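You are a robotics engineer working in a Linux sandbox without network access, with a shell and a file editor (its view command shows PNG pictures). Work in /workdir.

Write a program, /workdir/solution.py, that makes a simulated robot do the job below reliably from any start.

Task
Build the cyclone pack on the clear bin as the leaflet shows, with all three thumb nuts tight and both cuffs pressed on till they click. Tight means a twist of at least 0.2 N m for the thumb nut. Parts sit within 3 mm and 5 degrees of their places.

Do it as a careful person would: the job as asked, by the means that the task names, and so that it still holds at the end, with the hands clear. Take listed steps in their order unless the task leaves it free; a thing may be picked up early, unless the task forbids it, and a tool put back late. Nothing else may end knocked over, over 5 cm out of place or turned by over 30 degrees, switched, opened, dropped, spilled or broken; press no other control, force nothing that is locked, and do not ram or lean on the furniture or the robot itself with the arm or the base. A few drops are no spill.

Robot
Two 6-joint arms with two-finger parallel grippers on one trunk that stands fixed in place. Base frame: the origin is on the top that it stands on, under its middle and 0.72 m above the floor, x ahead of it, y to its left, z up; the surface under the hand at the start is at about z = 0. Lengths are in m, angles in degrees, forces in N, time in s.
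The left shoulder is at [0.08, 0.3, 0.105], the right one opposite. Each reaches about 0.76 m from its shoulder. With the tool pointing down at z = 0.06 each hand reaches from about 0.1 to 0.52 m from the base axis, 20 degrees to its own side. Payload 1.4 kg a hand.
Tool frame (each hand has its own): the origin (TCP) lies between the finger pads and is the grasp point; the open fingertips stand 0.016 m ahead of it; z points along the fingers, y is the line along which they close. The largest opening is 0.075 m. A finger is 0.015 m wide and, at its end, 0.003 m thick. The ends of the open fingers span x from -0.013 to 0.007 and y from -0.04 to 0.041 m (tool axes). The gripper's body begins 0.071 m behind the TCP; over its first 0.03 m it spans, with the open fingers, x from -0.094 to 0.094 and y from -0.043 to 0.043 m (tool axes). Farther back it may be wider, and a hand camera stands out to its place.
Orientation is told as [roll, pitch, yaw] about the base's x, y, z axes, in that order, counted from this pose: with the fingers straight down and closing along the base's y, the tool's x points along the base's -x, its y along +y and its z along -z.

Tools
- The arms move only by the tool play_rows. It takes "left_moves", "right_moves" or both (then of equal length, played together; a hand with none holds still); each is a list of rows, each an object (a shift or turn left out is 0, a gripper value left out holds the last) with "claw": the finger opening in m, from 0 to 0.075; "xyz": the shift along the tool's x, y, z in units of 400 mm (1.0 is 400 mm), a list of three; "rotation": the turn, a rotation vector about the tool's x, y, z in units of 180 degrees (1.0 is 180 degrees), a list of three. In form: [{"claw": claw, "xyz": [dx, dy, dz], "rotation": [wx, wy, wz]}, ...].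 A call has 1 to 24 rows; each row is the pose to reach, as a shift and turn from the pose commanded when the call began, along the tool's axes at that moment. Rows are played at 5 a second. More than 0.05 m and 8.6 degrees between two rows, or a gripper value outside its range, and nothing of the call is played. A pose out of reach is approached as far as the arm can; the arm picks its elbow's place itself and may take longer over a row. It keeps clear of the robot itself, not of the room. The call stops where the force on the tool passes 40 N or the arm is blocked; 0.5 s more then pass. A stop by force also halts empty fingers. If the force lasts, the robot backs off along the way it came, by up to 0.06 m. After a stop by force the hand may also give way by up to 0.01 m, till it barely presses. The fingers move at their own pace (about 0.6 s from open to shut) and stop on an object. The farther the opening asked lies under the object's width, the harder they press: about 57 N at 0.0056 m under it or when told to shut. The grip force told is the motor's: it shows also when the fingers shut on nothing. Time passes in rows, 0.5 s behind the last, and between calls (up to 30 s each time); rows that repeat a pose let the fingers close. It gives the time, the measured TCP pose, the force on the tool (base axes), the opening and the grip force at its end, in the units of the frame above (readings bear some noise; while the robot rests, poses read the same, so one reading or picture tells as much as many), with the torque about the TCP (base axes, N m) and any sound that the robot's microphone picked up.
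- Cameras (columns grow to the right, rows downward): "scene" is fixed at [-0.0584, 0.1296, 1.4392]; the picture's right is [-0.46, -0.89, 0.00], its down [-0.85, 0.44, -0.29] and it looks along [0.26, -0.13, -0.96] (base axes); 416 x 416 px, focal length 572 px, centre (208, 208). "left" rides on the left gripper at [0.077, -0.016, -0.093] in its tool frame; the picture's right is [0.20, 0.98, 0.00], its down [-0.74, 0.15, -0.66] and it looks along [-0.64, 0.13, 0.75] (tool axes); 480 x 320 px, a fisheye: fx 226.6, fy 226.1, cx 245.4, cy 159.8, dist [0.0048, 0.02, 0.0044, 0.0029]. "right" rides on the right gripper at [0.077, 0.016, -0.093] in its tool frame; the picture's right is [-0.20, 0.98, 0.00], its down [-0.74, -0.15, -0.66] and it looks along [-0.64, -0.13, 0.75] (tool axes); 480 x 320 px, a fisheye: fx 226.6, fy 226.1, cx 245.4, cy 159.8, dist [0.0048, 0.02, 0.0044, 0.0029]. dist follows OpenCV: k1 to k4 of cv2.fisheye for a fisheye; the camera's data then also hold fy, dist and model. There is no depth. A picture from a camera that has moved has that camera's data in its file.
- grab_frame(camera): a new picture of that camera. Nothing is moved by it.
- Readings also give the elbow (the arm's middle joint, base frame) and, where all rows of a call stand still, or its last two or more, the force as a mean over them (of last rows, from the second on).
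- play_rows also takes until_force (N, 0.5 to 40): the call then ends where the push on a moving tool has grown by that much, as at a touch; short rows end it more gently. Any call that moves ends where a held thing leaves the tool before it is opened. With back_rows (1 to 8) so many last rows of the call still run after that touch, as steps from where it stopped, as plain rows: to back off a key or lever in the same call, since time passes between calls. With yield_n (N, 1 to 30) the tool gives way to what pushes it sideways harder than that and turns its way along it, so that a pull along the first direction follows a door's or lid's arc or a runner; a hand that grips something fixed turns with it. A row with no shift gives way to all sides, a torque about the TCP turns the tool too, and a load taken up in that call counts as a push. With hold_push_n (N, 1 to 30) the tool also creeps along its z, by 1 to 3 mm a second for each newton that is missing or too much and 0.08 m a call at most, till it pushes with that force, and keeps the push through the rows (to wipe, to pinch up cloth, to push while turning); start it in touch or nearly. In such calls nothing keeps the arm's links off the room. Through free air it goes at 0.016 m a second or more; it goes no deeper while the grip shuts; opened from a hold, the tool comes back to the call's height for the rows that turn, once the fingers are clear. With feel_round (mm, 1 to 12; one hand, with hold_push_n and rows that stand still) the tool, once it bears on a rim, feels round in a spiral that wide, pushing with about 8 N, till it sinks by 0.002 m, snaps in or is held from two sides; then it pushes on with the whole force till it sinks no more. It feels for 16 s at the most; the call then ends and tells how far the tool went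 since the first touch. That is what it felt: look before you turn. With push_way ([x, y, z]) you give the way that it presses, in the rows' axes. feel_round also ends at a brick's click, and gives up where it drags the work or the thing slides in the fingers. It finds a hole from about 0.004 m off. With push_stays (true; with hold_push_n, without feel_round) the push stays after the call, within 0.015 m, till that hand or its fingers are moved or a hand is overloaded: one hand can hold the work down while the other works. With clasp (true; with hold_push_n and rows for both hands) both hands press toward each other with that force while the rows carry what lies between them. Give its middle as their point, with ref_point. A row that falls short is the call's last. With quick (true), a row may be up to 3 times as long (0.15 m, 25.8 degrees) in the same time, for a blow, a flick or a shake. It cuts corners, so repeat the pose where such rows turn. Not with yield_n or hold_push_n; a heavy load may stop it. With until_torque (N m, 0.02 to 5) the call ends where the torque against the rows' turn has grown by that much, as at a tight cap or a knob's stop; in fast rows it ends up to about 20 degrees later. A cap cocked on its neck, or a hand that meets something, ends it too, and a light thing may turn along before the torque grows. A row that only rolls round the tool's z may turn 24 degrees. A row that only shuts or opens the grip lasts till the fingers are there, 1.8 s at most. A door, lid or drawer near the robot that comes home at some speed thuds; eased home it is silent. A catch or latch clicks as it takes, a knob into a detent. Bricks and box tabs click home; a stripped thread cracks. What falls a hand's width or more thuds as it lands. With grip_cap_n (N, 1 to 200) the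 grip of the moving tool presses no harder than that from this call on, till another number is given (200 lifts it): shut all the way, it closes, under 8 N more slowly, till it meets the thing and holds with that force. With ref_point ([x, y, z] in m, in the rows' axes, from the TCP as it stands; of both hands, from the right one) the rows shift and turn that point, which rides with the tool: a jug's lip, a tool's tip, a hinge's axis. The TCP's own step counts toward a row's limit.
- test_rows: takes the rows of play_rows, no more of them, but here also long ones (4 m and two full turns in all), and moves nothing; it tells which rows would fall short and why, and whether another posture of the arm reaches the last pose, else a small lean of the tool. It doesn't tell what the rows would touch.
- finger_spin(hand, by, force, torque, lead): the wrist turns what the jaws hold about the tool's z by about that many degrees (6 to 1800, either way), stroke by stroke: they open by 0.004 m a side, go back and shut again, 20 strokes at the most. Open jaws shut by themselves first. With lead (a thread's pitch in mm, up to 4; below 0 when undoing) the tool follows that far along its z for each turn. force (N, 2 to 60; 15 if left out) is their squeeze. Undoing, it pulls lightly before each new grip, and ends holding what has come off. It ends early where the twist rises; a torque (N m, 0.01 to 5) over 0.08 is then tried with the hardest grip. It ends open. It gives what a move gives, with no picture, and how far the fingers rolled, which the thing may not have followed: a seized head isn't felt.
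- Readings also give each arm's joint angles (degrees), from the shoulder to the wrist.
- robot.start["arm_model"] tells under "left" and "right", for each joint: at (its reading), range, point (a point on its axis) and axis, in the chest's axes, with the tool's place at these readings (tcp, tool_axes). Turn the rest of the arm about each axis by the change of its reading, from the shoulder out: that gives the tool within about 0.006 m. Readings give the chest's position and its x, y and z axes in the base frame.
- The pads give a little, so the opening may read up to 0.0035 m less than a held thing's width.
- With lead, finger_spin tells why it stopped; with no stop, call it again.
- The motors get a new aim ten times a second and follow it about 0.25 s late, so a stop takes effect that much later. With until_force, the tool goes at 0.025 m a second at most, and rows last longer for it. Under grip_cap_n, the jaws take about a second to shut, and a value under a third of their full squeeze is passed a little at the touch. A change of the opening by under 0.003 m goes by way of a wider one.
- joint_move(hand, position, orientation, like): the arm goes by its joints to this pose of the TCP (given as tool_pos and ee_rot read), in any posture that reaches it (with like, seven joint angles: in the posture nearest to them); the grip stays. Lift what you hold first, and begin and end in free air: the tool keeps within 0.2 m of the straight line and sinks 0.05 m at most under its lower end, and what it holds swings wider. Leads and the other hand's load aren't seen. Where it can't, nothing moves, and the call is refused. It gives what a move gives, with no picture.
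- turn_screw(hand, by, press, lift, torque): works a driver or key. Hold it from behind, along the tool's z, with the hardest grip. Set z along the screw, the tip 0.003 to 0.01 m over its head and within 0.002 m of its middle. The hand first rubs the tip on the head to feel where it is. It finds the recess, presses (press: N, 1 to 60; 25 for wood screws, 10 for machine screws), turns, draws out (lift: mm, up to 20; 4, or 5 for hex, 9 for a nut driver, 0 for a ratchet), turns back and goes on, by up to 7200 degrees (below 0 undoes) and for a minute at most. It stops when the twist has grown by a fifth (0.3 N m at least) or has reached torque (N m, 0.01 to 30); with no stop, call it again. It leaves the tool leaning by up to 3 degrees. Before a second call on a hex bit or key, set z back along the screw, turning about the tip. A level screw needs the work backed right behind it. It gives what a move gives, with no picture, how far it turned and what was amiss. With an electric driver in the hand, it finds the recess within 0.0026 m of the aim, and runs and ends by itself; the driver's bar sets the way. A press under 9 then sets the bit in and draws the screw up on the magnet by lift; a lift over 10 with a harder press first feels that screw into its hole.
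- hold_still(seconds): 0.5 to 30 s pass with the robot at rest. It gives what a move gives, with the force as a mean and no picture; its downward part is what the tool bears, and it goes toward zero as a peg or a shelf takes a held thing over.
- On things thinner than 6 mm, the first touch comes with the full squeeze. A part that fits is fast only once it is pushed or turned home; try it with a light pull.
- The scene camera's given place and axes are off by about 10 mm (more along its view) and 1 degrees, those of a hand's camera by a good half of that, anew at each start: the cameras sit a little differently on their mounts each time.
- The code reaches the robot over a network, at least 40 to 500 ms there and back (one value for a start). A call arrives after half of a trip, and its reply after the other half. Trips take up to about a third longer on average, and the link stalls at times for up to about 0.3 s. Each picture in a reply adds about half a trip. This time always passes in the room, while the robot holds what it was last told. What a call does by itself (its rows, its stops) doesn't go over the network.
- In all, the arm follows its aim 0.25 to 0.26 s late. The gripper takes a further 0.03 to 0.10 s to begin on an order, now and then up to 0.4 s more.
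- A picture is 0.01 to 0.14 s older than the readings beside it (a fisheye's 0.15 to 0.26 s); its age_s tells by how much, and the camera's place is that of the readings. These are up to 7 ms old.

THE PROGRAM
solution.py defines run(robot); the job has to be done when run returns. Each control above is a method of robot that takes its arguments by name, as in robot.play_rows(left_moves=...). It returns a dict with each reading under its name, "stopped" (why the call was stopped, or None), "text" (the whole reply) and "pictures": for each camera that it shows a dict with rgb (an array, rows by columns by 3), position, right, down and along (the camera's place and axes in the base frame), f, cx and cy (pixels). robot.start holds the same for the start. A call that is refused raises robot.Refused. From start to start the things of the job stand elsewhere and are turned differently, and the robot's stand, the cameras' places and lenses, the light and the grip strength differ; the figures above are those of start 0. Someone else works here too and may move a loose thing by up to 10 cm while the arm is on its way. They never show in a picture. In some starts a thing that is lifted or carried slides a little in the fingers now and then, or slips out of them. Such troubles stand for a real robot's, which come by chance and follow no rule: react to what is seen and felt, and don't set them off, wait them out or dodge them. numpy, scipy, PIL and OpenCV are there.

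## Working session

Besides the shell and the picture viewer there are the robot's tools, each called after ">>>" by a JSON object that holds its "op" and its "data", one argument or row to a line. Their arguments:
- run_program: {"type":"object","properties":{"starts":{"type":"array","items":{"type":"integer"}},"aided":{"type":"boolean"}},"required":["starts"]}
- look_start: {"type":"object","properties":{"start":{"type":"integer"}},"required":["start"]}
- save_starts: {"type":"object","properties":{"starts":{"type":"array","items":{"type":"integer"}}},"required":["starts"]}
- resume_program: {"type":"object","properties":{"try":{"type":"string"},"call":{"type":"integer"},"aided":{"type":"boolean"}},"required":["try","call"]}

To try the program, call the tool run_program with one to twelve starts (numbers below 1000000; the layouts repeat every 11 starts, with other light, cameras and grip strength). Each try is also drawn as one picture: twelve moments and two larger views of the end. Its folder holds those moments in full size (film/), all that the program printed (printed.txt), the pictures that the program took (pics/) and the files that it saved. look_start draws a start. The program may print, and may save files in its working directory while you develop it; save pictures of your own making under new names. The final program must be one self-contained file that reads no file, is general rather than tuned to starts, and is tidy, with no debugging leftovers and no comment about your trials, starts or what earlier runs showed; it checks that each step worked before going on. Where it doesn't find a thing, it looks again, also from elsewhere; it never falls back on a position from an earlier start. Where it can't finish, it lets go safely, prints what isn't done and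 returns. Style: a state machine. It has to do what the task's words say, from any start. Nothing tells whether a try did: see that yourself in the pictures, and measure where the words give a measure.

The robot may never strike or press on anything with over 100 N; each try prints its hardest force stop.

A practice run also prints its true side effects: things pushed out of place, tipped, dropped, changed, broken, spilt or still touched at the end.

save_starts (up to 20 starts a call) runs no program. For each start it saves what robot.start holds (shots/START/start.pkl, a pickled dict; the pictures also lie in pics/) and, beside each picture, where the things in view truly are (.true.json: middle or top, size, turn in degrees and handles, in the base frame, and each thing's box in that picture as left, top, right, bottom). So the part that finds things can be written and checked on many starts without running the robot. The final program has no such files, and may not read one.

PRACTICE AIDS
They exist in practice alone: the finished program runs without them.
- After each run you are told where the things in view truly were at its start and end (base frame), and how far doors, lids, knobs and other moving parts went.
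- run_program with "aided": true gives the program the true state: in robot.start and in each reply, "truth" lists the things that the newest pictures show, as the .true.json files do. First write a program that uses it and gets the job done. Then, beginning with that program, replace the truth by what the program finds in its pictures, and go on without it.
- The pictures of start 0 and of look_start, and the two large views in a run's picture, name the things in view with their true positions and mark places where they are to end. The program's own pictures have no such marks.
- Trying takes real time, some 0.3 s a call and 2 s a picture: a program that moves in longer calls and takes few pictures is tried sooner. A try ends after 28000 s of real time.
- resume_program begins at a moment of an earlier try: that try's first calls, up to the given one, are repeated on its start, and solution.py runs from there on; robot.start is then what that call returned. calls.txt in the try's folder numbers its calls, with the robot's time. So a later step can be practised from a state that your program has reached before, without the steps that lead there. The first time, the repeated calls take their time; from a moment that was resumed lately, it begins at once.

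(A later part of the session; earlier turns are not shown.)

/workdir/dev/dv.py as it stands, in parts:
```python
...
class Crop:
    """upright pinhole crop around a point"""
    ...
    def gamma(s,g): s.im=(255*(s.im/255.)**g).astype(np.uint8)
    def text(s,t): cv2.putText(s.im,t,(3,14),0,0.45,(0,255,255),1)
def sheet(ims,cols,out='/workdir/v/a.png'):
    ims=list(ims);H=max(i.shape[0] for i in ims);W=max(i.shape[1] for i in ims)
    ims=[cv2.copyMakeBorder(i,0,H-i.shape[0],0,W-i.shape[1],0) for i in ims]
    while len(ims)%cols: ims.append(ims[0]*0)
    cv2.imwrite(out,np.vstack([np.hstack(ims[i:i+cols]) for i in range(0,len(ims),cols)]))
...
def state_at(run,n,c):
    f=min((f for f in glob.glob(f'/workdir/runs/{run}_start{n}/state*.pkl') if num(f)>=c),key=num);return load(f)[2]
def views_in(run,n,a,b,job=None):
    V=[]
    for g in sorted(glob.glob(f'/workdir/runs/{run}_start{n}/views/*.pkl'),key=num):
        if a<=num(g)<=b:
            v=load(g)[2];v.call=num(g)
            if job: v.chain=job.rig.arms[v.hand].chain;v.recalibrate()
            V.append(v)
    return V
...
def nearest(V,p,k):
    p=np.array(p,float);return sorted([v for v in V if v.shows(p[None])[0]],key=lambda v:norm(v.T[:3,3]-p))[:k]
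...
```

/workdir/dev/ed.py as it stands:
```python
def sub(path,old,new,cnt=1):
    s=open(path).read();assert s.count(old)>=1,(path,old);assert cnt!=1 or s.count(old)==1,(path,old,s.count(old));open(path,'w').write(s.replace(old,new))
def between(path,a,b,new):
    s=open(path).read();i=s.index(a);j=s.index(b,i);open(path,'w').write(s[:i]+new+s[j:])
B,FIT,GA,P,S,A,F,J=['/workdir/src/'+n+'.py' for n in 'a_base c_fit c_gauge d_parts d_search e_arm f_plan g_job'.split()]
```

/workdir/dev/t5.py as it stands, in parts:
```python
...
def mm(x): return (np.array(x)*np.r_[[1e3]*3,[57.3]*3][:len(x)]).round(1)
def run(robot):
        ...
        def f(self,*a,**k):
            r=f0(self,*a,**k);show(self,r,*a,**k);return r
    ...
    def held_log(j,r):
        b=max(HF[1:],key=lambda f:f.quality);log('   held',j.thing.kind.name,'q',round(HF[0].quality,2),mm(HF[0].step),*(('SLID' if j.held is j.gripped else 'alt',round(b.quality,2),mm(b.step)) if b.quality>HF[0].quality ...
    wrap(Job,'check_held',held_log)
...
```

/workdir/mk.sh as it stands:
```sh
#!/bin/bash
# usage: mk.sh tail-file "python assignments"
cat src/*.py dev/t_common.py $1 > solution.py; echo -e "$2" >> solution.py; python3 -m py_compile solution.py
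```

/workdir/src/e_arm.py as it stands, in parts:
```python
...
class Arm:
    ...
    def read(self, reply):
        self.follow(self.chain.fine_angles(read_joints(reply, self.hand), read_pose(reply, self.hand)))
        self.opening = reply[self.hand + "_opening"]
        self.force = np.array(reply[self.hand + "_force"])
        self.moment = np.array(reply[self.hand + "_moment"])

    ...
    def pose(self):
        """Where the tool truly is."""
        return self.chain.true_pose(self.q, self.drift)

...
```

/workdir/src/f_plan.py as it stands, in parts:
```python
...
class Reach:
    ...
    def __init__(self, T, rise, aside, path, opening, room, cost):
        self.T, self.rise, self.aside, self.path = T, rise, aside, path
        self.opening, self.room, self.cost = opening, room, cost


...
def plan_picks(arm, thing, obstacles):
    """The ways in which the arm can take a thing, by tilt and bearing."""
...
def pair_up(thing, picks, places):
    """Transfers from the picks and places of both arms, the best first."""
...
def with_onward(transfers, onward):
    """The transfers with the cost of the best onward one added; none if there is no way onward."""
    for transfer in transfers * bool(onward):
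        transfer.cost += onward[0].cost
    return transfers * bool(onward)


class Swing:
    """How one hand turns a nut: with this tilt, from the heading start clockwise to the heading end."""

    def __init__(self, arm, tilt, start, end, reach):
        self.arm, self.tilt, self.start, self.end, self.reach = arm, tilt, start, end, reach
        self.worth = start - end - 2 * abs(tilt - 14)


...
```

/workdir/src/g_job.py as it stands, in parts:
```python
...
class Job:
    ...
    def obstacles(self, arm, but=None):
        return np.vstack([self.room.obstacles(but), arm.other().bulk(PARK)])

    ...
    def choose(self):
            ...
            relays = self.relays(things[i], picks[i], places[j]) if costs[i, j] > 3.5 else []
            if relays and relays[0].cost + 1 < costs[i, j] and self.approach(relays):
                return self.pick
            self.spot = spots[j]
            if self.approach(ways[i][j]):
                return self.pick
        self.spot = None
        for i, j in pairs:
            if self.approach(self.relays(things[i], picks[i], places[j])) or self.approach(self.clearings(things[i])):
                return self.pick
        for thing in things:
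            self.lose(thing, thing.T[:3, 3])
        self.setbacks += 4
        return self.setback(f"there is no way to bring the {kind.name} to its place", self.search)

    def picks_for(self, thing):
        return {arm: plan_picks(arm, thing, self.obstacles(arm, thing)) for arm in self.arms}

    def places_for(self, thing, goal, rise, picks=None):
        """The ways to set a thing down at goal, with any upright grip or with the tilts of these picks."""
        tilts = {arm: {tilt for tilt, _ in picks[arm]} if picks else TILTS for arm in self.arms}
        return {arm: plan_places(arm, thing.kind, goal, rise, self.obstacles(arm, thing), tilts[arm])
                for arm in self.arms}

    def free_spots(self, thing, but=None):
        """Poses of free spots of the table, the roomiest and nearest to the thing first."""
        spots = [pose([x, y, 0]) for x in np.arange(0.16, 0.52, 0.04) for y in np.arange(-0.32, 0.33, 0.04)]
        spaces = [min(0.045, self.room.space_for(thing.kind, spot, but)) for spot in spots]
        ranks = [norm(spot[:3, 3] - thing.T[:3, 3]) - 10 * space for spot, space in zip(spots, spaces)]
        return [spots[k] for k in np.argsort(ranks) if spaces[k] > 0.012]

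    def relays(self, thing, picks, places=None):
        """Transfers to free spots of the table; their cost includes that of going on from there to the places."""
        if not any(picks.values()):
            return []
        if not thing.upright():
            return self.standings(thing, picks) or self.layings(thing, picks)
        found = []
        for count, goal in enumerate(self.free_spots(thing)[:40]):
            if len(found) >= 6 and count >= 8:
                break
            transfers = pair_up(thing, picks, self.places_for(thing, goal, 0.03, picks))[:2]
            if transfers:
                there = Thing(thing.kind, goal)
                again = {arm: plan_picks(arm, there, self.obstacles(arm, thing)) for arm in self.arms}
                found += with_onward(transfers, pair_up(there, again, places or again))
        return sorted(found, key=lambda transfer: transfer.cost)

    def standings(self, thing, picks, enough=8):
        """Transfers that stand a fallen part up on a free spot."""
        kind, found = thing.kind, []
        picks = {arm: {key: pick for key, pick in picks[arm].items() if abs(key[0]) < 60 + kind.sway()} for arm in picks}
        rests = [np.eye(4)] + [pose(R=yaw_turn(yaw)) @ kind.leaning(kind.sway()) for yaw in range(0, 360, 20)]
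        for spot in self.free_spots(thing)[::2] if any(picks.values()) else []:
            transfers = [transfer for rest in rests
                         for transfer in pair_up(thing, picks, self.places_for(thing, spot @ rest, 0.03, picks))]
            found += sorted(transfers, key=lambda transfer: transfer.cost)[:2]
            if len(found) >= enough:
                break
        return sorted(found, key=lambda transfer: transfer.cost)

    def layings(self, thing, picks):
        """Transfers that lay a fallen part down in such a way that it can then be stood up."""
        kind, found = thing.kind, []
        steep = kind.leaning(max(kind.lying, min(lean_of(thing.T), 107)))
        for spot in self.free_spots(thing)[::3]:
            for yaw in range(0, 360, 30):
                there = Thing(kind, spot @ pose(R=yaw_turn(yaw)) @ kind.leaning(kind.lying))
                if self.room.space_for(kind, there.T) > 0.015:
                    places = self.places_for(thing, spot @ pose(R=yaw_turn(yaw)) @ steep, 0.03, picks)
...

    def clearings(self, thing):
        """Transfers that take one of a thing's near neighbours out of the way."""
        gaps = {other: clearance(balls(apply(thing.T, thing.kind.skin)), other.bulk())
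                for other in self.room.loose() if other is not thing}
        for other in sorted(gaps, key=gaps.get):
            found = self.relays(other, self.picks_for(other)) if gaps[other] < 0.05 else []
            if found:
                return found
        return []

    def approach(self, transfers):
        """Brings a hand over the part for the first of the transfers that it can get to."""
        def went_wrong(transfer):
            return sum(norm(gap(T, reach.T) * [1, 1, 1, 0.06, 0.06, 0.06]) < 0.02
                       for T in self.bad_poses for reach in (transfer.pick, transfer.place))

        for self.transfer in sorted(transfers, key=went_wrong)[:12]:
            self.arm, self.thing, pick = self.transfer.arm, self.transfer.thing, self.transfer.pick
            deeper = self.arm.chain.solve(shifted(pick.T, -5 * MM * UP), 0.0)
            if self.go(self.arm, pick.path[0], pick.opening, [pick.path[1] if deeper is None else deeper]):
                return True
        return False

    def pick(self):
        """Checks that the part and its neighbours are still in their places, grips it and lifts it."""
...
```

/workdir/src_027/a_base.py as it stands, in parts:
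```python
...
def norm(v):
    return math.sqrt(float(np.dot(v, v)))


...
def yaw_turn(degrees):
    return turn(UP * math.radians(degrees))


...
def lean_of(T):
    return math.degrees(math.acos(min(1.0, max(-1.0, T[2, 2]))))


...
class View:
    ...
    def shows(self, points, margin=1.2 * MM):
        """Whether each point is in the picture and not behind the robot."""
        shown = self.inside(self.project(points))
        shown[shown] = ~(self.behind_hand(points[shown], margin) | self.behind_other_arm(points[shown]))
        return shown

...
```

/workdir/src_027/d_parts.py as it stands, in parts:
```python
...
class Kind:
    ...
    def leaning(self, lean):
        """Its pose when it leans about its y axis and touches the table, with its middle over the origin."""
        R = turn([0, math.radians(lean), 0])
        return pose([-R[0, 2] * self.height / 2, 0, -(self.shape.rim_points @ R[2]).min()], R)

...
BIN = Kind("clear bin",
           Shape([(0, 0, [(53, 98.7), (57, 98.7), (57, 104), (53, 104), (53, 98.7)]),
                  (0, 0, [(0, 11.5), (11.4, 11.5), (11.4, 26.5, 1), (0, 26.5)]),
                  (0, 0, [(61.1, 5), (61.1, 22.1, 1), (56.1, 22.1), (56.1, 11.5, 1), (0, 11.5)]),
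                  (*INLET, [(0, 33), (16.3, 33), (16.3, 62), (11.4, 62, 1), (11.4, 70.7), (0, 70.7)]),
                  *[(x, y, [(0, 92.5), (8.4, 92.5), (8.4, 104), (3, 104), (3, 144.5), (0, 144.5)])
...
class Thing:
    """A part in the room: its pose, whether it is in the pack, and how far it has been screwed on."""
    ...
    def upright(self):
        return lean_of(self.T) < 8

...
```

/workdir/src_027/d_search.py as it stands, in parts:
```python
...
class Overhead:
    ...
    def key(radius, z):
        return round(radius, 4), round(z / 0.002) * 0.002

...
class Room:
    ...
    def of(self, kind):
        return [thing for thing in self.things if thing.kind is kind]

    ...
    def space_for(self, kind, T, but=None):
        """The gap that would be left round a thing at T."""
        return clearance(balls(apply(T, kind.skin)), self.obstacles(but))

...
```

```bash
cd /workdir; cat dev/dv.py dev/t_common.py; ls dev runs | head -120; df -h . | tail -1
```

```text
import os,glob,pickle,sys,time
os.environ['OPENBLAS_NUM_THREADS']='1'
for f in sorted(glob.glob('/workdir/src/*.py')): exec(compile(open(f).read(),f,'exec'),globals())
np.set_printoptions(suppress=True,linewidth=200)
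def oldviews(path,chains=None):
    log=pickle.load(open(path,'rb'));st=log[0][2]
    chains=chains or {h:Chain(st['arm_model'][h],np.array(st['chest position'])) for h in HANDS}
    V=[];last=st;dr={h:np.zeros(6) for h in HANDS}
    for k,c,r in log:
        if k!='pic':
            for h in HANDS:
                d=read_joints(r,h)-read_joints(last,h); dr[h]=np.where(abs(d)>0.004,np.sign(d),dr[h])
            last=r;continue
        if c!='scene': V.append(View(r['pictures'][c],c,chains[c],read_joints(last,c),dr[c],last[c+'_opening']))
    return st,chains,V
def oldmasks(V):
    masks={}
    for h in HANDS:
        g=np.array([cv2.cvtColor(v.rgb,cv2.COLOR_RGB2GRAY) for v in V if v.hand==h])
        masks[h]=cv2.erode((np.percentile(g,85,axis=0)>95).astype(np.uint8),np.ones((9,9),np.uint8))
    return masks
class Crop:
    """upright pinhole crop around a point"""
    def __init__(s,v,c,half,n=400):
        s.v=v;s.c=np.array(c,float);e=v.T[:3,3];s.D=norm(s.c-e);z=(s.c-e)/s.D;x=np.cross(z,UP);x/=norm(x);y=np.cross(z,x)
        s.R=np.c_[x,y,z];s.n=n;s.k=n/2/half
        g=(np.arange(n)-n/2+0.5)/s.k;P=s.c+g[None,:,None]*x+g[:,None,None]*y
        uv=v.project(P).astype(np.float32);s.im=cv2.remap(v.rgb[:,:,::-1],uv[...,0],uv[...,1],cv2.INTER_CUBIC)
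        s.el=np.degrees(np.arcsin(-z[2]))
    def px(s,P):
        X=(np.asarray(P)-s.v.T[:3,3])@s.R;return X[...,:2]/X[...,2:]*s.D*s.k+s.n/2-0.5
    def dots(s,P,col=(0,255,0),r=0):
        for u in s.px(P).reshape(-1,2):
            if abs(u).max()<5000: cv2.circle(s.im,(int(round(u[0])),int(round(u[1]))),r,col,-1)
    def gamma(s,g): s.im=(255*(s.im/255.)**g).astype(np.uint8)
    def text(s,t): cv2.putText(s.im,t,(3,14),0,0.45,(0,255,255),1)
def sheet(ims,cols,out='/workdir/v/a.png'):
    ims=list(ims);H=max(i.shape[0] for i in ims);W=max(i.shape[1] for i in ims)
    ims=[cv2.copyMakeBorder(i,0,H-i.shape[0],0,W-i.shape[1],0) for i in ims]
    while len(ims)%cols: ims.append(ims[0]*0)
    cv2.imwrite(out,np.vstack([np.hstack(ims[i:i+cols]) for i in range(0,len(ims),cols)]))
exec(open('/workdir/dev/t_common.py').read())
def survey(n,run='020'):
    arms,V,TR=load(f'/workdir/runs/{run}_start{n}/log.pkl');W=[]
    for a in arms.values(): a.chain.errors=Chain.ERROR_MEAN.copy()
    for v in V: v.recalibrate()
    for t in TR:
        K=[k for k in KN.values() if k.name==t['name']]
        if K:
            T=pose([*t['centre'][:2],0],yaw_turn(t['yaw']+90));T=T@pose([-0.0111*(K[0].period==120),0,0])
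            if not any(w.kind is K[0] and norm(w.T[:3,3]-T[:3,3])<0.004 for w in W): W.append(Thing(K[0],T))
    return arms,V,W
num=lambda f:int(''.join(c for c in os.path.basename(f) if c.isdigit()))
def first_state(run,n):
    f=min(glob.glob(f'/workdir/runs/{run}_start{n}/state*.pkl'),key=num);c,_,job=load(f);V=[]
    for g in sorted(glob.glob(f'/workdir/runs/{run}_start{n}/views/*.pkl'),key=num):
        if num(g)<=c:
            v=load(g)[2];v.chain=job.rig.arms[v.hand].chain;v.recalibrate();V.append(v)
    return job,V
def state_at(run,n,c):
    f=min((f for f in glob.glob(f'/workdir/runs/{run}_start{n}/state*.pkl') if num(f)>=c),key=num);return load(f)[2]
def views_in(run,n,a,b,job=None):
    V=[]
    for g in sorted(glob.glob(f'/workdir/runs/{run}_start{n}/views/*.pkl'),key=num):
        if a<=num(g)<=b:
            v=load(g)[2];v.call=num(g)
            if job: v.chain=job.rig.arms[v.hand].chain;v.recalibrate()
            V.append(v)
    return V
def overlay(v,kind,T,half=None,n=200):
    C=Crop(v,apply(T,UP*kind.height/2),half or max(kind.radius*1.5,kind.height*0.8),n);C.gamma(0.8)
    p,_=kind.shape.edges(apply(inverse(T),v.T[:3,3]));p=apply(T,p);C.dots(p[~hidden_by([(kind.shape,T)],p,v.T[:3,3])]);C.text(str(getattr(v,'call','')));return C.im
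def nearest(V,p,k):
    p=np.array(p,float);return sorted([v for v in V if v.shows(p[None])[0]],key=lambda v:norm(v.T[:3,3]-p))[:k]
def refresh(job):
    """brings an old checkpoint up to date with the source"""
    R=job.room;F=R.fixtures[7:];R.fixtures=Room().fixtures
    for t in R.things: t.kind=next(k for k in COUNTS if k.name==t.kind.name)
    R.add_leaflet(np.c_[F[:,:2],F[:,5]-0.02]);return R
import pickle
import time
np.set_printoptions(suppress=True,linewidth=200)
KN=dict(tube=TUBE,shroud=SHROUD,carrier=CARRIER,cone=CONE,gasket=GASKET,plate=PLATE,filter=FILTER,sleeve=SLEEVE,lid=LID,nut=NUT,green=INLET_CUFF,yellow=OUTLET_CUFF,bin=BIN)
def dump(obj,path):
    G=dump.__globals__;ids={id(v):k for k,v in G.items() if isinstance(v,Kind) or (isinstance(v,type) and v.__module__==Kind.__module__)}
    class P(pickle.Pickler):
        def persistent_id(s,o):
            if id(o) in ids: return ids[id(o)]
            if type(o).__name__=='Robot' or hasattr(o,'play_rows') and not isinstance(o,type): return '_robot'
            if callable(o) and getattr(o,'__name__','')=='counted': return '_none'
        def reducer_override(s,o):
            if isinstance(o,View): return (object.__new__,(View,),dict(o.__dict__,gradient=None))
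            if id(type(o)) in ids: return (object.__new__,(type(o),),o.__dict__)
            return NotImplemented
    with open(path,'wb') as f: P(f).dump(obj)
def load(path,robot=None):
    G=dump.__globals__
    class U(pickle.Unpickler):
        def persistent_load(s,k): return robot if k=='_robot' else None if k=='_none' else G[k]
    return U(open(path,'rb')).load()
dev:
an1.py
ba.py
ba0.pkl
ba1.pkl
ba10.pkl
ba2.pkl
ba3.pkl
ba4.pkl
ba5.pkl
ba6.pkl
ba7.pkl
ba8.pkl
ba9.pkl
bb0.pkl
bb1.pkl
bb10.pkl
bb2.pkl
bb3.pkl
bb4.pkl
bb5.pkl
bb6.pkl
bb7.pkl
bb8.pkl
bb9.pkl
bc0.pkl
bc1.pkl
bc10.pkl
bc2.pkl
bc3.pkl
bc4.pkl
bc5.pkl
bc6.pkl
bc7.pkl
bc8.pkl
bc9.pkl
c1.py
c2.py
c3.py
c4.py
c5.py
c6.py
c7.py
c8.py
c9.py
cal0.pkl
cases.py
ctx.sh
drops.txt
dv.py
e1.py
e2.py
ed.py
f1.py
f2.py
g1.py
g10.py
g2.py
g3.py
g4.py
g5.py
g6.py
g7.py
g8.py
g9.py
gba.py
h1.py
h2.py
h3.py
h4.py
h5.py
k1.py
k2.py
k3.py
kfit.py
kin0.py
l1.py
lib0.py
lv.py
mc.py
mont.py
o0.pkl
p1.py
p2.py
p3.py
p4.py
p5.py
p6.py
p7.py
q1.py
q10.py
q11.py
q12.py
q2.py
q3.py
q4.py
q5.py
q6.py
q7.py
q8.py
q9.py
r1.py
r10.py
r11.py
r2.py
r3.py
r4.py
r5.py
r6.py
r7.py
r8.py
r9.py
s1.py
s2.py
self.pkl
sfm.py
shapefit.py
shapes0.py
sv.py
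t1.py
/dev/vda        252G  9.6G   72G  12% /
```

```bash
cd /workdir; cat > /tmp/e1.py <<'EOF'
exec(open('/workdir/dev/ed.py').read())
between(J,'''    def relays(self, thing, picks, places=None):''','''    def clearings(self, thing):''','''    def relays(self, thing, picks, places=None):
        """Transfers to free spots of the table; their cost includes that of going on from there to the places."""
        def shift_to(spot):
            transfers = pair_up(thing, picks, self.places_for(thing, spot, 0.03, picks))
            there = Thing(thing.kind, spot)
            again = self.picks_for(there, thing) if transfers else {}
            return with_onward(transfers, pair_up(there, again, places or again))

        if not thing.upright():
            return self.standings(thing, picks)
        return gather(shift_to, self.free_spots(thing)[:40], 6) if any(picks.values()) else []

    def standings(self, thing, picks, enough=4):
        """Transfers that stand a fallen part up on a free spot."""
        def stand_on(spot):
            return [transfer for rest in rests
                    for transfer in pair_up(thing, picks, self.places_for(thing, spot @ rest, 0.03, picks))]

        sway = thing.kind.sway()
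        picks = {arm: {key: pick for key, pick in picks[arm].items() if abs(key[0]) < 60 + sway} for arm in picks}
        rests = [np.eye(4)] + [pose(R=yaw_turn(yaw)) @ thing.kind.leaning(sway) for yaw in range(0, 360, 20)]
        return gather(stand_on, self.free_spots(thing)[::2], enough) if any(picks.values()) else []

    def layings(self, thing, picks):
        """Transfers that lay a fallen part down in such a way that it can then be stood up."""
        def lay_on(spot):
            there = Thing(kind, spot @ kind.leaning(kind.lying))
            if self.room.space_for(kind, there.T) < 0.015:
                return []
            transfers = pair_up(thing, picks, self.places_for(thing, spot @ steep, 0.03, picks))
            return transfers and with_onward(transfers, self.standings(there, self.picks_for(there, thing), 1))

        kind = thing.kind
        steep = kind.leaning(max(kind.lying, min(lean_of(thing.T), 107)))
        spots = [spot @ pose(R=yaw_turn(yaw)) for spot in self.free_spots(thing)[::3] for yaw in range(0, 360, 30)]
        return gather(lay_on, spots, 8) if any(picks.values()) and not thing.upright() else []

''')
sub(J,'''    def picks_for(self, thing):
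        return {arm: plan_picks(arm, thing, self.obstacles(arm, thing)) for arm in self.arms}
''','''    def picks_for(self, thing, instead_of=None):
        return {arm: plan_picks(arm, thing, self.obstacles(arm, instead_of or thing)) for arm in self.arms}
''')
sub(J,'''            if self.approach(self.relays(things[i], picks[i], places[j])) or self.approach(self.clearings(things[i])):
                return self.pick
''','''            if (self.approach(self.relays(things[i], picks[i], places[j]))
                    or self.approach(self.layings(things[i], picks[i])) or self.approach(self.clearings(things[i]))):
                return self.pick
''')
sub(J,'''        for self.transfer in sorted(transfers, key=went_wrong)[:12]:
            self.arm, self.thing, pick = self.transfer.arm, self.transfer.thing, self.transfer.pick
''','''        untried = (transfer for transfer in sorted(transfers, key=went_wrong) if not transfer.pick.barred)
        for self.transfer in itertools.islice(untried, 30):
            self.arm, self.thing, pick = self.transfer.arm, self.transfer.thing, self.transfer.pick
''')
sub(J,'''[pick.path[1] if deeper is None else deeper]):
                return True
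''','''[pick.path[1] if deeper is None else deeper]):
                return True
            pick.barred = True
''')
sub(F,'''        self.opening, self.room, self.cost = opening, room, cost
''','''        self.opening, self.room, self.cost, self.barred = opening, room, cost, False
''')
sub(F,'''class Swing:''','''def gather(plan, spots, enough):
    """The transfers that plan finds for the first so many spots that have any, the best first."""
    found = itertools.islice(filter(None, map(plan, spots)), enough)
    return sorted(itertools.chain(*found), key=lambda transfer: transfer.cost)


class Swing:''')
sub('/workdir/dev/t5.py',"b=max(HF[1:],key=lambda f:f.quality);","b=max(HF[1:] or HF,key=lambda f:f.quality);")
sub('/workdir/dev/t5.py',"'q',round(HF[0].quality,2),mm(HF[0].step)","'q',round(HF[0].quality,2),HF[0].count,mm(HF[0].step)")
EOF
python3 /tmp/e1.py; ./mk.sh dev/t5.py ""; cat dev/q8.py dev/q9.py dev/cases.py | cut -c1-260; ls runs | sed 's/_start.*//' | uniq -c
```

```text
exec(open('/workdir/dev/dv.py').read())
def look_at(run,n,call,a,b,kind,p,k=6,half=0.1):
    job=state_at(run,n,call);V=views_in(run,n,a,b,job);ims=[]
    for v in nearest(V,p,k):
        C=Crop(v,p,half,300);C.gamma(0.8);C.text(f'{n}:{v.call}');ims.append(C.im)
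    return job,V,ims
if __name__=='__main__':
    job,V,ims=look_at('025',33,538,538,579,PLATE,[0.476,0.168,0.015])
    print([(t.kind.name,t.T[:3,3].round(3)) for t in job.room.loose()]);print(job.room.fixtures[7:,:].round(3)[:3])
    sheet(ims,3)
exec(open('/workdir/dev/dv.py').read())
run,n,name=sys.argv[1],int(sys.argv[2]),KN[sys.argv[3]].name
last=None
for g in sorted(glob.glob(f'/workdir/runs/{run}_start{n}/views/*.pkl'),key=num):
    d=load(g);T=[(t['centre'],{k:v for k,v in t.items() if k not in('name','box','centre','size')}) for t in d[5] if t['name']==name]
    if T and T!=last: print(num(g),d[1],T);last=T
# (start, first call, last call, kind, xy, lean) of searches in run 023
CASES=[(1,100,115,CONE,(.468,-.346),75),(1,135,150,NUT,(.544,-.383),0),(1,170,186,INLET_CUFF,(.370,-.379),0),
(2,100,119,NUT,(.3425,.2645),0),(2,135,152,OUTLET_CUFF,(.288,.169),90),(2,175,194,OUTLET_CUFF,(.196,.119),0),(2,212,230,TUBE,(.321,.158),0),
(3,100,118,FILTER,(.198,.07),90),(3,119,183,FILTER,(.198,.07),90),(3,245,263,FILTER,(.198,.07),90),(3,245,263,CONE,(.161,.038),0),(3,392,410,NUT,(.280,-.317),0),
(4,100,117,SLEEVE,(.247,-.3035),90),(4,140,157,SLEEVE,(.477,-.155),0),(4,174,191,NUT,(.231,-.345),90),(4,192,253,NUT,(.231,-.345),90),(4,277,294,NUT,(.278,-.278),90),(4,295,357,NUT,(.278,-.278),90),(4,383,400,NUT,(.201,.164),180),(4,419,436,OUTLET_CUFF,(.240,-
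(5,229,246,SHROUD,(.423,-.34),90),(5,247,266,SHROUD,(.423,-.34),90),(5,297,314,SHROUD,(.154,.038),90),(5,315,375,SHROUD,(.154,.038),90),(5,382,399,SHROUD,(.154,.038),90),(5,529,546,INLET_CUFF,(.321,.158),0),(5,689,731,CONE,(.478,-.32),0),
(6,100,117,TUBE,(.369,.283),99),(6,118,136,TUBE,(.369,.283),99),(6,159,176,TUBE,(.32,.161),99),(6,232,249,NUT,(.201,.11),0),(6,250,269,NUT,(.201,.11),0),(6,232,249,CONE,(.212,.044),75),
(7,99,116,NUT,(.224,-.117),90),(7,132,149,FILTER,(.161,-.118),0),
(8,104,121,OUTLET_CUFF,(.128,.114),0),(8,122,142,OUTLET_CUFF,(.128,.114),0),(8,161,178,SHROUD,(.162,.041),90),(8,179,216,SHROUD,(.162,.041),90),
(9,133,150,CONE,(.36,-.274),75),(10,99,116,NUT,(.478,.117),0),(10,156,173,SLEEVE,(.161,.118),0)]
def case(i):
    n,a,b,kind,xy,lean=CASES[i]
    fs=[f for f in sorted(glob.glob(f'/workdir/runs/023_start{n}/state*.pkl'),key=num) if num(f)<=a+2]
    job=load(fs[-1])[2];V=[v for v in views_in('023',n,a,b,job)];R=job.room
    R.things=[t for t in R.things if not(t.kind is kind and norm(t.middle()[:2]-xy)<0.02)]
    for k,t in enumerate(list(R.things)):
        if any(o is not t and o.kind.width and t.kind.width and norm(o.middle()[:2]-t.middle()[:2])<0.012 for o in R.things[:k]): R.things.remove(t)
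    if kind not in R.missing(): R.things.remove(min(R.of(kind),key=lambda t:norm(t.middle()[:2]-xy)))
    return job,R,V,kind,np.array(xy),lean
      1 002
      1 003
      3 004
      1 005
      2 006
      1 007
      1 008
      1 009
      1 010
      1 011
      1 012
      1 013
      1 014
      1 015
      1 016
      1 017
      1 018
      1 019
     11 020
      1 021
     11 022
     10 023
     11 024
     11 025
      1 026
     12 027
```

```bash
cd /workdir; for n in 26 28 29 33 32; do echo "== $n"; grep -n -E "SLIP|stock|PRINT Set|PRINT Not" runs/025_start$n/log.txt | cut -c1-170 | tail -22 | head -14; done
```

```text
== 26
2:[82 136]    stock 38 missing [] fallen []
7:[85 170] PRINT Setback: the red dust tube is not where it was.
9:[103 198]    stock 6 missing [] fallen []
106:[206 385] #### SLIP
110:[210 395] PRINT Setback: the black cone carrier slipped out of the fingers.
120:[222 416] PRINT Setback: the black cone carrier is not in its place.
122:[243 450]    stock 6 missing ['black cone carrier'] fallen []
124:[264 487]    stock 6 missing ['black cone carrier'] fallen []
126:[305 559]    stock 12 missing ['black cone carrier'] fallen []
128:[348 636]    stock 12 missing ['black cone carrier', 'thumb nut'] fallen []
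130:[348 636] PRINT Setback: the black cone carrier is not to be seen.
132:[396 742]    stock 12 missing ['black cone carrier'] fallen []
134:[439 841]    stock 12 missing ['black cone carrier'] fallen []
136:[439 841] PRINT Setback: the black cone carrier is not to be seen.
== 28
2:[82 138]    stock 38 missing [] fallen []
73:[155 314] PRINT Setback: the mesh shroud needs a new grip.
313:[418 743] #### SLIP
318:[422 753] PRINT Setback: the orange gasket slipped out of the fingers.
328:[434 774] PRINT Setback: the orange gasket is not in its place.
330:[455 808]    stock 6 missing ['orange gasket'] fallen []
332:[475 844]    stock 6 missing ['orange gasket', 'thumb nut'] fallen []
334:[518 951]    stock 12 missing ['orange gasket', 'blue foam sleeve'] fallen []
336:[562 1051]    stock 12 missing ['orange gasket', 'blue foam sleeve'] fallen []
338:[562 1051] PRINT Setback: the orange gasket is not to be seen.
340:[606 1145]    stock 12 missing ['orange gasket', 'blue foam sleeve'] fallen []
342:[651 1249]    stock 12 missing ['orange gasket', 'blue foam sleeve'] fallen []
344:[651 1249] PRINT Setback: the orange gasket is not to be seen.
346:[695 1350]    stock 12 missing ['orange gasket', 'blue foam sleeve'] fallen []
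== 29
2:[82 148]    stock 38 missing [] fallen []
134:[224 426] PRINT Setback: the purple cone needs a new grip.
343:[449 806] PRINT Setback: the grey vortex plate slipped out of the fingers.
345:[469 838]    stock 6 missing [] fallen []
380:[505 899] #### SLIP
384:[509 908] PRINT Setback: the white pleated filter slipped out of the fingers.
394:[519 927] PRINT Setback: the white pleated filter is not in its place.
396:[538 960]    stock 6 missing ['white pleated filter'] fallen []
398:[557 1008]    stock 6 missing ['white pleated filter'] fallen []
400:[601 1106]    stock 12 missing ['white pleated filter'] fallen []
402:[643 1200]    stock 12 missing ['white pleated filter'] fallen []
404:[643 1200] PRINT Setback: the white pleated filter is not to be seen.
406:[687 1306]    stock 12 missing ['white pleated filter'] fallen []
408:[729 1409]    stock 12 missing ['white pleated filter'] fallen []
== 33
19:[103 204] PRINT Setback: the red dust tube needs a new grip.
109:[193 359] PRINT Setback: the black cone carrier is not where it was.
111:[215 399]    stock 6 missing [] fallen []
138:[244 457] PRINT Setback: the black cone carrier needs a new grip.
184:[297 551] PRINT Setback: the purple cone needs a new grip.
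341:[465 870] PRINT Setback: the purple cone needs a new grip.
404:[534 982] #### SLIP
409:[538 992] PRINT Setback: the grey vortex plate slipped out of the fingers.
411:[558 1024]    stock 6 missing ['grey vortex plate'] fallen []
413:[579 1067]    stock 6 missing ['grey vortex plate'] fallen []
415:[619 1144]    stock 12 missing ['grey vortex plate'] fallen []
417:[659 1217]    stock 12 missing ['grey vortex plate'] fallen []
419:[659 1217] PRINT Setback: the grey vortex plate is not to be seen.
421:[705 1312]    stock 12 missing ['grey vortex plate'] fallen []
== 32
240:[463 787] PRINT Setback: the purple cone does not go in.
250:[475 804] PRINT Setback: the purple cone needs a new grip.
344:[591 974] PRINT Setback: the purple cone does not go in.
354:[602 988] PRINT Setback: the purple cone needs a new grip.
454:[724 1179] PRINT Setback: the purple cone does not go in.
464:[737 1196] PRINT Setback: the purple cone needs a new grip.
585:[863 1413] PRINT Setback: the fingers did not get hold of the purple cone.
587:[885 1451]    stock 6 missing ['purple cone'] fallen []
589:[906 1507]    stock 6 missing ['purple cone'] fallen []
591:[952 1599]    stock 12 missing ['purple cone'] fallen []
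593:[996 1689]    stock 12 missing ['purple cone'] fallen []
618:[1027 1759] PRINT Setback: the purple cone needs a new grip.
648:[1055 1798] PRINT Setback: the purple cone is not to be seen.
650:[1099 1874]    stock 12 missing ['purple cone'] fallen []
```

```bash
cd /workdir; cat > /tmp/v.py <<'EOF'
exec(open('/workdir/dev/dv.py').read())
ims=[]
for n,c,a,b in [(26,222,206,350),(28,434,418,565),(29,519,505,645),(33,538,534,660),(32,863,850,1000)]:
    job=state_at('025',n,c);V=views_in('025',n,a,b,job);p=job.room.of(BIN)[0].T[:3,3]+[0,0,0.14]
    V=[v for v in V if v.shows(p[None])[0] and norm(v.T[:3,3]-p)>0.1]
    print(n,len(V),[(v.call,round(norm(v.T[:3,3]-p),2)) for v in nearest(V,p,8)])
    for v in nearest(V,p,5):
        C=Crop(v,p,0.1,260);C.gamma(0.8);C.text(f'{n}:{v.call}');ims.append(C.im)
sheet(ims,5)
EOF
python3 /tmp/v.py
```

```text
26 10 [(214, 0.18), (218, 0.18), (243, 0.19), (211, 0.19), (254, 0.22), (236, 0.22), (222, 0.22), (240, 0.23)]
28 10 [(426, 0.16), (442, 0.17), (430, 0.18), (434, 0.2), (455, 0.21), (458, 0.23), (439, 0.24), (452, 0.25)]
29 10 [(516, 0.16), (510, 0.17), (541, 0.22), (551, 0.22), (519, 0.23), (568, 0.23), (535, 0.23), (531, 0.24)]
33 7 [(558, 0.2), (566, 0.23), (576, 0.23), (555, 0.24), (592, 0.28), (659, 0.31), (633, 0.31)]
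32 11 [(852, 0.13), (926, 0.17), (918, 0.23), (906, 0.24), (873, 0.27), (972, 0.28), (949, 0.29), (879, 0.34)]
```

View /workdir/v/a.png

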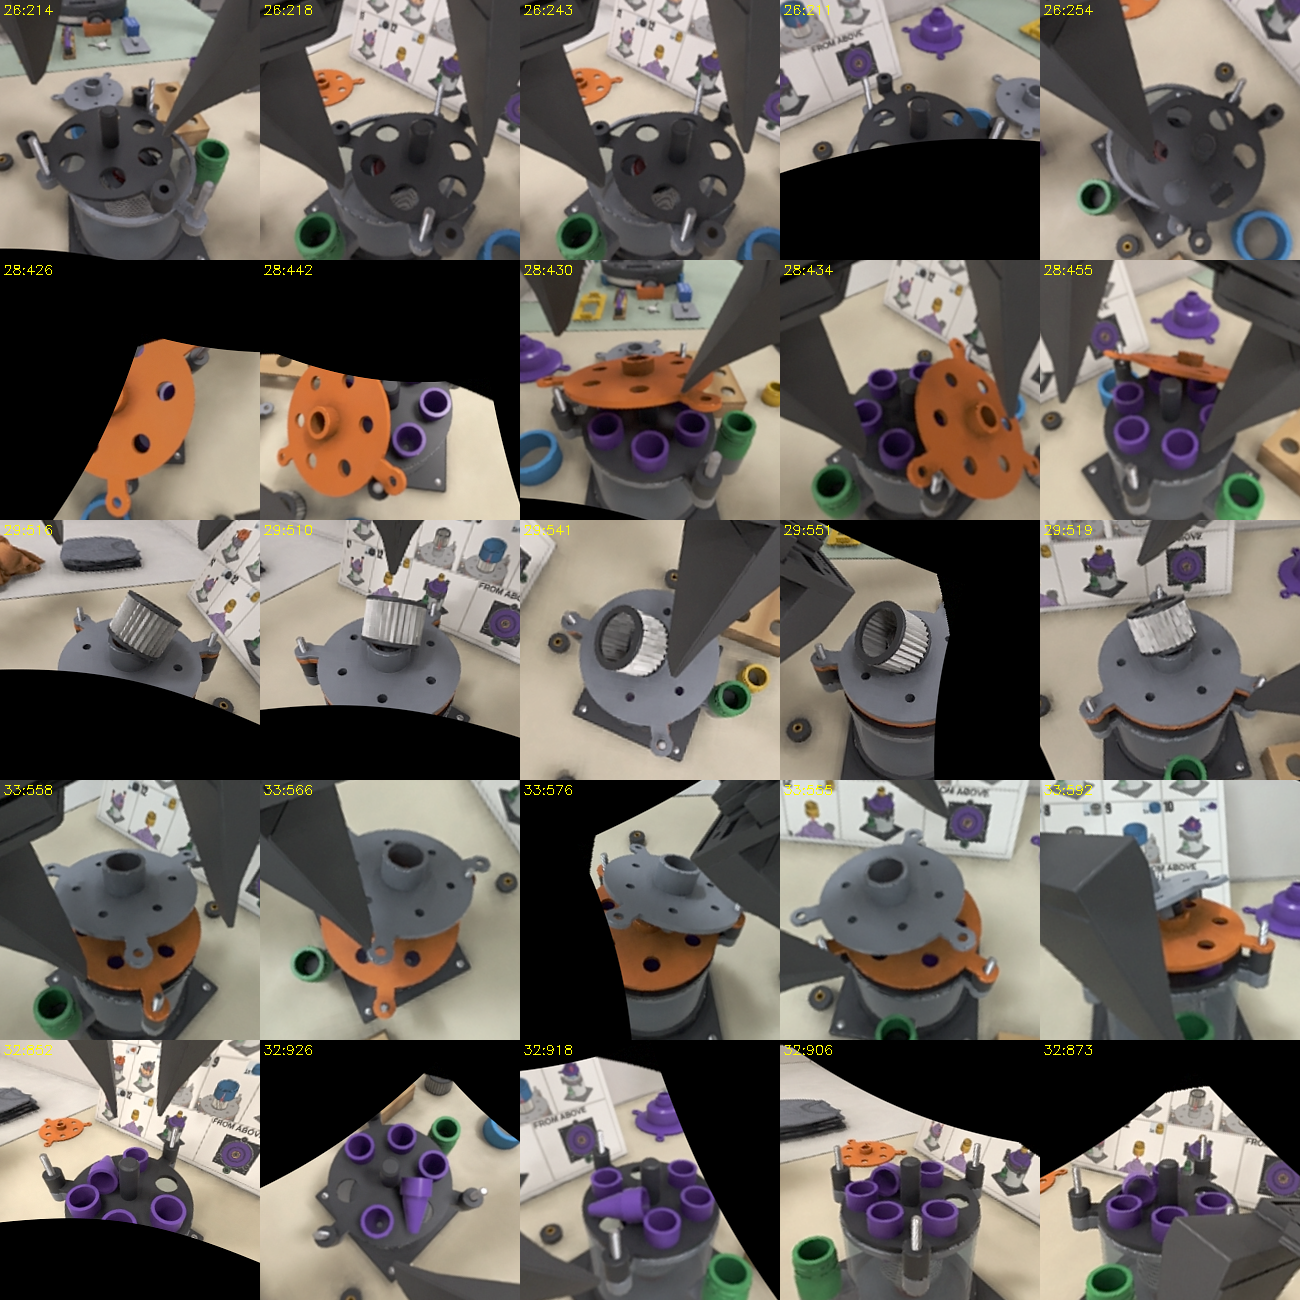

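```bash
cd /workdir; for n in 34 35 36 37 38 39 40 41 42 43 44 45; do echo -n "$n: "; grep "==" runs/027_start$n/log.txt | tail -1 | tr '\n' ' '; ls runs/027_start$n/views | wc -l | tr '\n' ' '; stat -c %y runs/027_start$n/log.txt | cut -c12-19 | tr '\n' ' ';  stat -c %y runs/027_start$n/views/$(ls runs/027_start$n/views | sort -n | head -1) | cut -c12-19; done; nproc; grep -h -E "slipped|SLID" runs/02[24]_start*/log.txt runs/027_start*/log.txt runs/02[24]_start*/printed.txt 2>/dev/null | cut -c1-150 | head -50
```

```text
34: [1536 2515] == finish thumb nut cpu 491 MB 221 225 02:31:17 01:14:35
35: [1201 2069] == finish  cpu 343 MB 224 144 02:21:17 01:13:41
36: [1244 2278] == finish  cpu 391 MB 225 150 02:26:57 01:13:36
37: [1506 2538] == finish  cpu 580 MB 226 167 02:35:06 01:14:29
38: [1160 2056] == finish  cpu 305 MB 235 138 02:20:39 01:14:05
39: [1154 2198] == finish  cpu 278 MB 226 134 02:24:07 01:14:02
40: [1216 2399] == finish  cpu 333 MB 223 149 02:25:51 01:13:40
41: [1240 2135] == finish  cpu 333 MB 224 149 02:24:36 01:14:44
42: [1181 2348] == finish  cpu 354 MB 224 141 02:26:24 01:14:07
43: [1208 2529] == finish  cpu 344 MB 224 142 02:29:43 01:13:39
44: [1216 2149] == finish  cpu 340 MB 222 139 02:24:29 01:14:39
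45: [1138 2188] == finish  cpu 271 MB 222 130 02:22:49 01:14:09
2
[151 286]    held mesh shroud q 0.4 [ 1.3  0.7 -0.9  0.4  0.9 -0. ] SLID 0.46 [ 2.2  0.6 -1.5  0.4  1.  -0.6] o 0.0539
[213 393]    held purple cone q 0.48 [-0.4 -0.2  0.4 -0.  -0.2  0. ] SLID 0.54 [-1.6 -0.3  1.3 -0.1 -0.5  0.1] o 0.024
[549 942]    held thumb nut q 0.61 [ 1.  -0.1  0.9  0.   0.2  0. ] SLID 0.68 [ 2.4 -0.3 -0.  -0.  -0.6  0.3] o 0.023
[686 1260]    held thumb nut q 0.66 [ 0.7 -0.   0.4  0.  -0.  -0. ] SLID 0.73 [ 2.1  0.1 -0.4 -0.  -0.9  0.9] o 0.0226
[857 1616]    held thumb nut q 0.76 [ 0.6 -0.   0.1 -0.   0.1  0. ] SLID 0.82 [ 1.5  0.2 -0.5 -0.  -0.6 -0.2] o 0.0229
[416 775]    held purple cone q 0.56 [-0.2 -0.2  0.7 -0.3 -0.4 -0. ] SLID 0.66 [-1.3  0.2  2.5 -0.7 -0.8  0.6] o 0.0242
[438 809]    held purple cone q 0.52 [-1.4 -0.2  0.1 -0.1  0.4  0.1] SLID 0.58 [-2.  -0.   0.6 -0.1  0.5  0.2] o 0.0243
[579 1031] PRINT Setback: the purple filter lid slipped out of the fingers.
[770 1444]    held thumb nut q 0.65 [ 0.8  0.2  0.5 -0.  -0.2  0. ] SLID 0.77 [ 2.2  0.3 -0.5 -0.1 -1.4  1. ] o 0.0238
[125 259]    held green inlet cuff q 0.41 [-0.5  0.   0.9 -0.2 -0.9 -0. ] SLID 0.49 [-1.3 -0.1  1.4 -0.6 -1.1  1. ] o 0.0292
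[276 538]    held purple cone q 0.48 [-1.4 -0.4 -0.7 -0.2  0.3  0.1] SLID 0.54 [-2.3 -0.4 -0.2 -0.2  0.4  0.8] o 0.0243
[558 1042]    held thumb nut q 0.54 [ 0.3  0.  -0.1 -0.  -0.2  0. ] SLID 0.6 [ 1.4  0.2 -0.8 -0.  -1.2  0.7] o 0.0244
[689 1376]    held thumb nut q 0.26 [ 0.2  0.1  0.4 -0.1  1.3  0. ] SLID 0.4 [ 5.4  0.  -1.   0.   1.8 -0. ] o 0.0239
[693 1385]    held thumb nut q 0.4 [-0.4  0.1  0.4  0.  -2.3  0.1] SLID 0.61 [-4.2  0.   0.8  0.  -1.7  1.7] o 0.0239
[878 1831]    held thumb nut q 0.52 [ 1.  -0.4  1.9 -0.  -0.9  0.1] SLID 0.65 [ 2.4 -0.5  1.3 -0.1 -1.3  4.5] o 0.0238
[295 620]    held purple cone q 0.52 [-0.7 -0.   0.5  0.2 -0.6  0. ] SLID 0.6 [-1.9  0.1  1.3  0.5 -0.7  0.4] o 0.0241
[588 1176]    held thumb nut q 0.57 [ 0.1  0.  -0.3 -0.  -0.5  0. ] SLID 0.63 [ 1.   0.1 -0.9 -0.  -1.3  1. ] o 0.0243
[888 1930]    held thumb nut q 0.42 [-0.1 -0.1 -0.1  0.1  0.1  0. ] SLID 0.5 [-2.3 -0.2  0.2  0.2  1.2  1.2] o 0.024
[500 806] PRINT Setback: the purple filter lid slipped out of the fingers.
[558 892]    held thumb nut q 0.63 [ 0.4 -0.3  0.2 -0.   0.3 -0. ] SLID 0.69 [ 1.1 -0.5 -0.2 -0.   0.1 -0.4] o 0.024
[872 1528]    held thumb nut q 0.6 [ 0.9 -0.2  0.8 -0.  -0.5 -0. ] SLID 0.73 [ 3.7  0.  -0.5 -0.1 -1.8 -0.1] o 0.0243
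[876 1537]    held thumb nut q 0.4 [0.  0.6 0.7 0.  0.  0.6] SLID 0.55 [-1.2  0.4  1.3 -0.1  0.4  8.9] o 0.0243
[622 1068]    held thumb nut q 0.58 [ 0.7  0.1  0.8 -0.  -1.2  0. ] SLID 0.65 [ 2.8 -0.1 -0.1 -0.1 -2.4 -0.9] o 0.0236
[504 871] PRINT Setback: the purple cone slipped out of the fingers.
[706 1558]    held thumb nut q 0.42 [ 0.4  0.   0.5  0.1 -1.6 -0. ] SLID 0.55 [ 1.6  0.2  0.   0.2 -2.3 -1.3] o 0.0243
[861 1945]    held thumb nut q 0.32 [ 0.1  0.1  0.8  0.  -1.6  0. ] SLID 0.41 [-2.6  0.2  2.3 -0.   0.3  0.9] o 0.0244
[116 226]    held green inlet cuff q 0.31 [-2.3 -0.2  0.3  0.1  1.9  0. ] SLID 0.72 [-5.  -0.2  1.7  0.2 -4.4  0.8] o 0.0289
[534 990]    held thumb nut q 0.06 [-0.1 -0.  -0.2  0.   0.2 -0. ] SLID 0.12 [-1.4 -0.  -6.9  0.   0.5 -0. ] o 0.024
[692 1348]    held thumb nut q 0.56 [ 0.9 -0.3  1.  -0.  -0.3  0. ] SLID 0.63 [ 1.9 -0.4  0.4 -0.  -0.8  0.4] o 0.0228
[695 1354]    held thumb nut q 0.7 [ 0.2 -0.  -0.4 -0.   0.3  0. ] SLID 0.78 [ 1.8 -0.1 -1.5  0.  -1.1 -1.5] o 0.0228
[474 843]    held grey vortex plate q 0.14 [ 0.8  0.2  0.4  0.1  0.3 -1.3] SLID 0.34 [ 2.1  0.1 -5.3  0.1  0.2  0.4] o 0.0295
[96 197]    held red dust tube q 0.25 [-0.3 -0.5  0.2 -0.1  2.7  0. ] SLID 0.57 [-2.1 -0.4 -3.1 -0.2  0.7 -0.4] o 0.0296
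[551 1017] PRINT Setback: the grey vortex plate slipped out of the fingers.
[96 182]    held red dust tube q 0.33 [ 0.1  0.1  1.3  0.1 -1.5 -0. ] SLID 0.56 [-0.1  0.3  3.6  0.  -0.2 -0.3] o 0.0311
[117 214]    held green inlet cuff q 0.09 [ 0.5  0.   1.  -0.1 -0.6  0. ] SLID 0.64 [ 6.4  0.1  0.4 -0.4 -0.1 -0. ] o 0.0296
[820 1479]    held thumb nut q 0.12 [ 0.2 -0.   0.3 -0.  -0.2 -0. ] SLID 0.74 [ 1.3 -0.   3.3 -0.1 -2.3  0. ] o 0.024
[459 825] PRINT Setback: the grey vortex plate slipped out of the fingers.
[790 1200]    held orange gasket q 0.27 [1.1 0.2 0.1 0.2 0.1 0.2] SLID 0.56 [ 1.1  0.4  0.1  0.3 -0.2  7.4] o 0.0223
[208 309]    held mesh shroud q 0.25 [-0.2 -0.  -0.1  0.1  0.1  0. ] SLID 0.54 [ 1.4  0.  -7.9  0.1  2.5 -0.3] o 0.0523
[518 794]    held grey vortex plate q 0.34 [ 1.2  0.2  0.5  0.1  1.1 -0.5] SLID 0.56 [1.2 0.2 0.5 0.2 1.1 4.5] o 0.0301
[168 289] PRINT Setback: the green inlet cuff slipped out of the fingers.
[325 596]    held black cone carrier q 0.19 [-0.4  0.  -0.6  0.2 -0.3 -0.4] SLID 0.63 [-0.1  0.1 -4.   0.2  0.3  3.7] o 0.0146
[621 1107]    held white pleated filter q 0.28 [-0.9  0.6 -0.2  0.  -2.6 -0. ] SLID 0.49 [ 0.9  0.3 -2.8  0.1  0.5 -0.4] o 0.042
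[510 986]    held purple cone q 0.35 [-0.2 -0.3  1.1  0.   0.6 -0.1] SLID 0.62 [-0.7  0.2  4.3  0.1  0.   1. ] o 0.0238
[633 1198]    held white pleated filter q 0.29 [ 1.7  0.3 -0.9  0.1  2.7 -0.1] SLID 0.49 [ 4.8 -0.4 -3.3  0.   3.8  0.1] o 0.0421
[667 1258]    held blue foam sleeve q 0.23 [ 0.4  0.2  0.6  0.1 -3.2 -0. ] SLID 0.57 [ 6.3  0.  -0.1  0.4 -0.6  0. ] o 0.0544
Setback: the purple filter lid slipped out of the fingers.
Setback: the purple filter lid slipped out of the fingers.
Setback: the purple cone slipped out of the fingers.
Setback: the grey vortex plate slipped out of the fingers.
```

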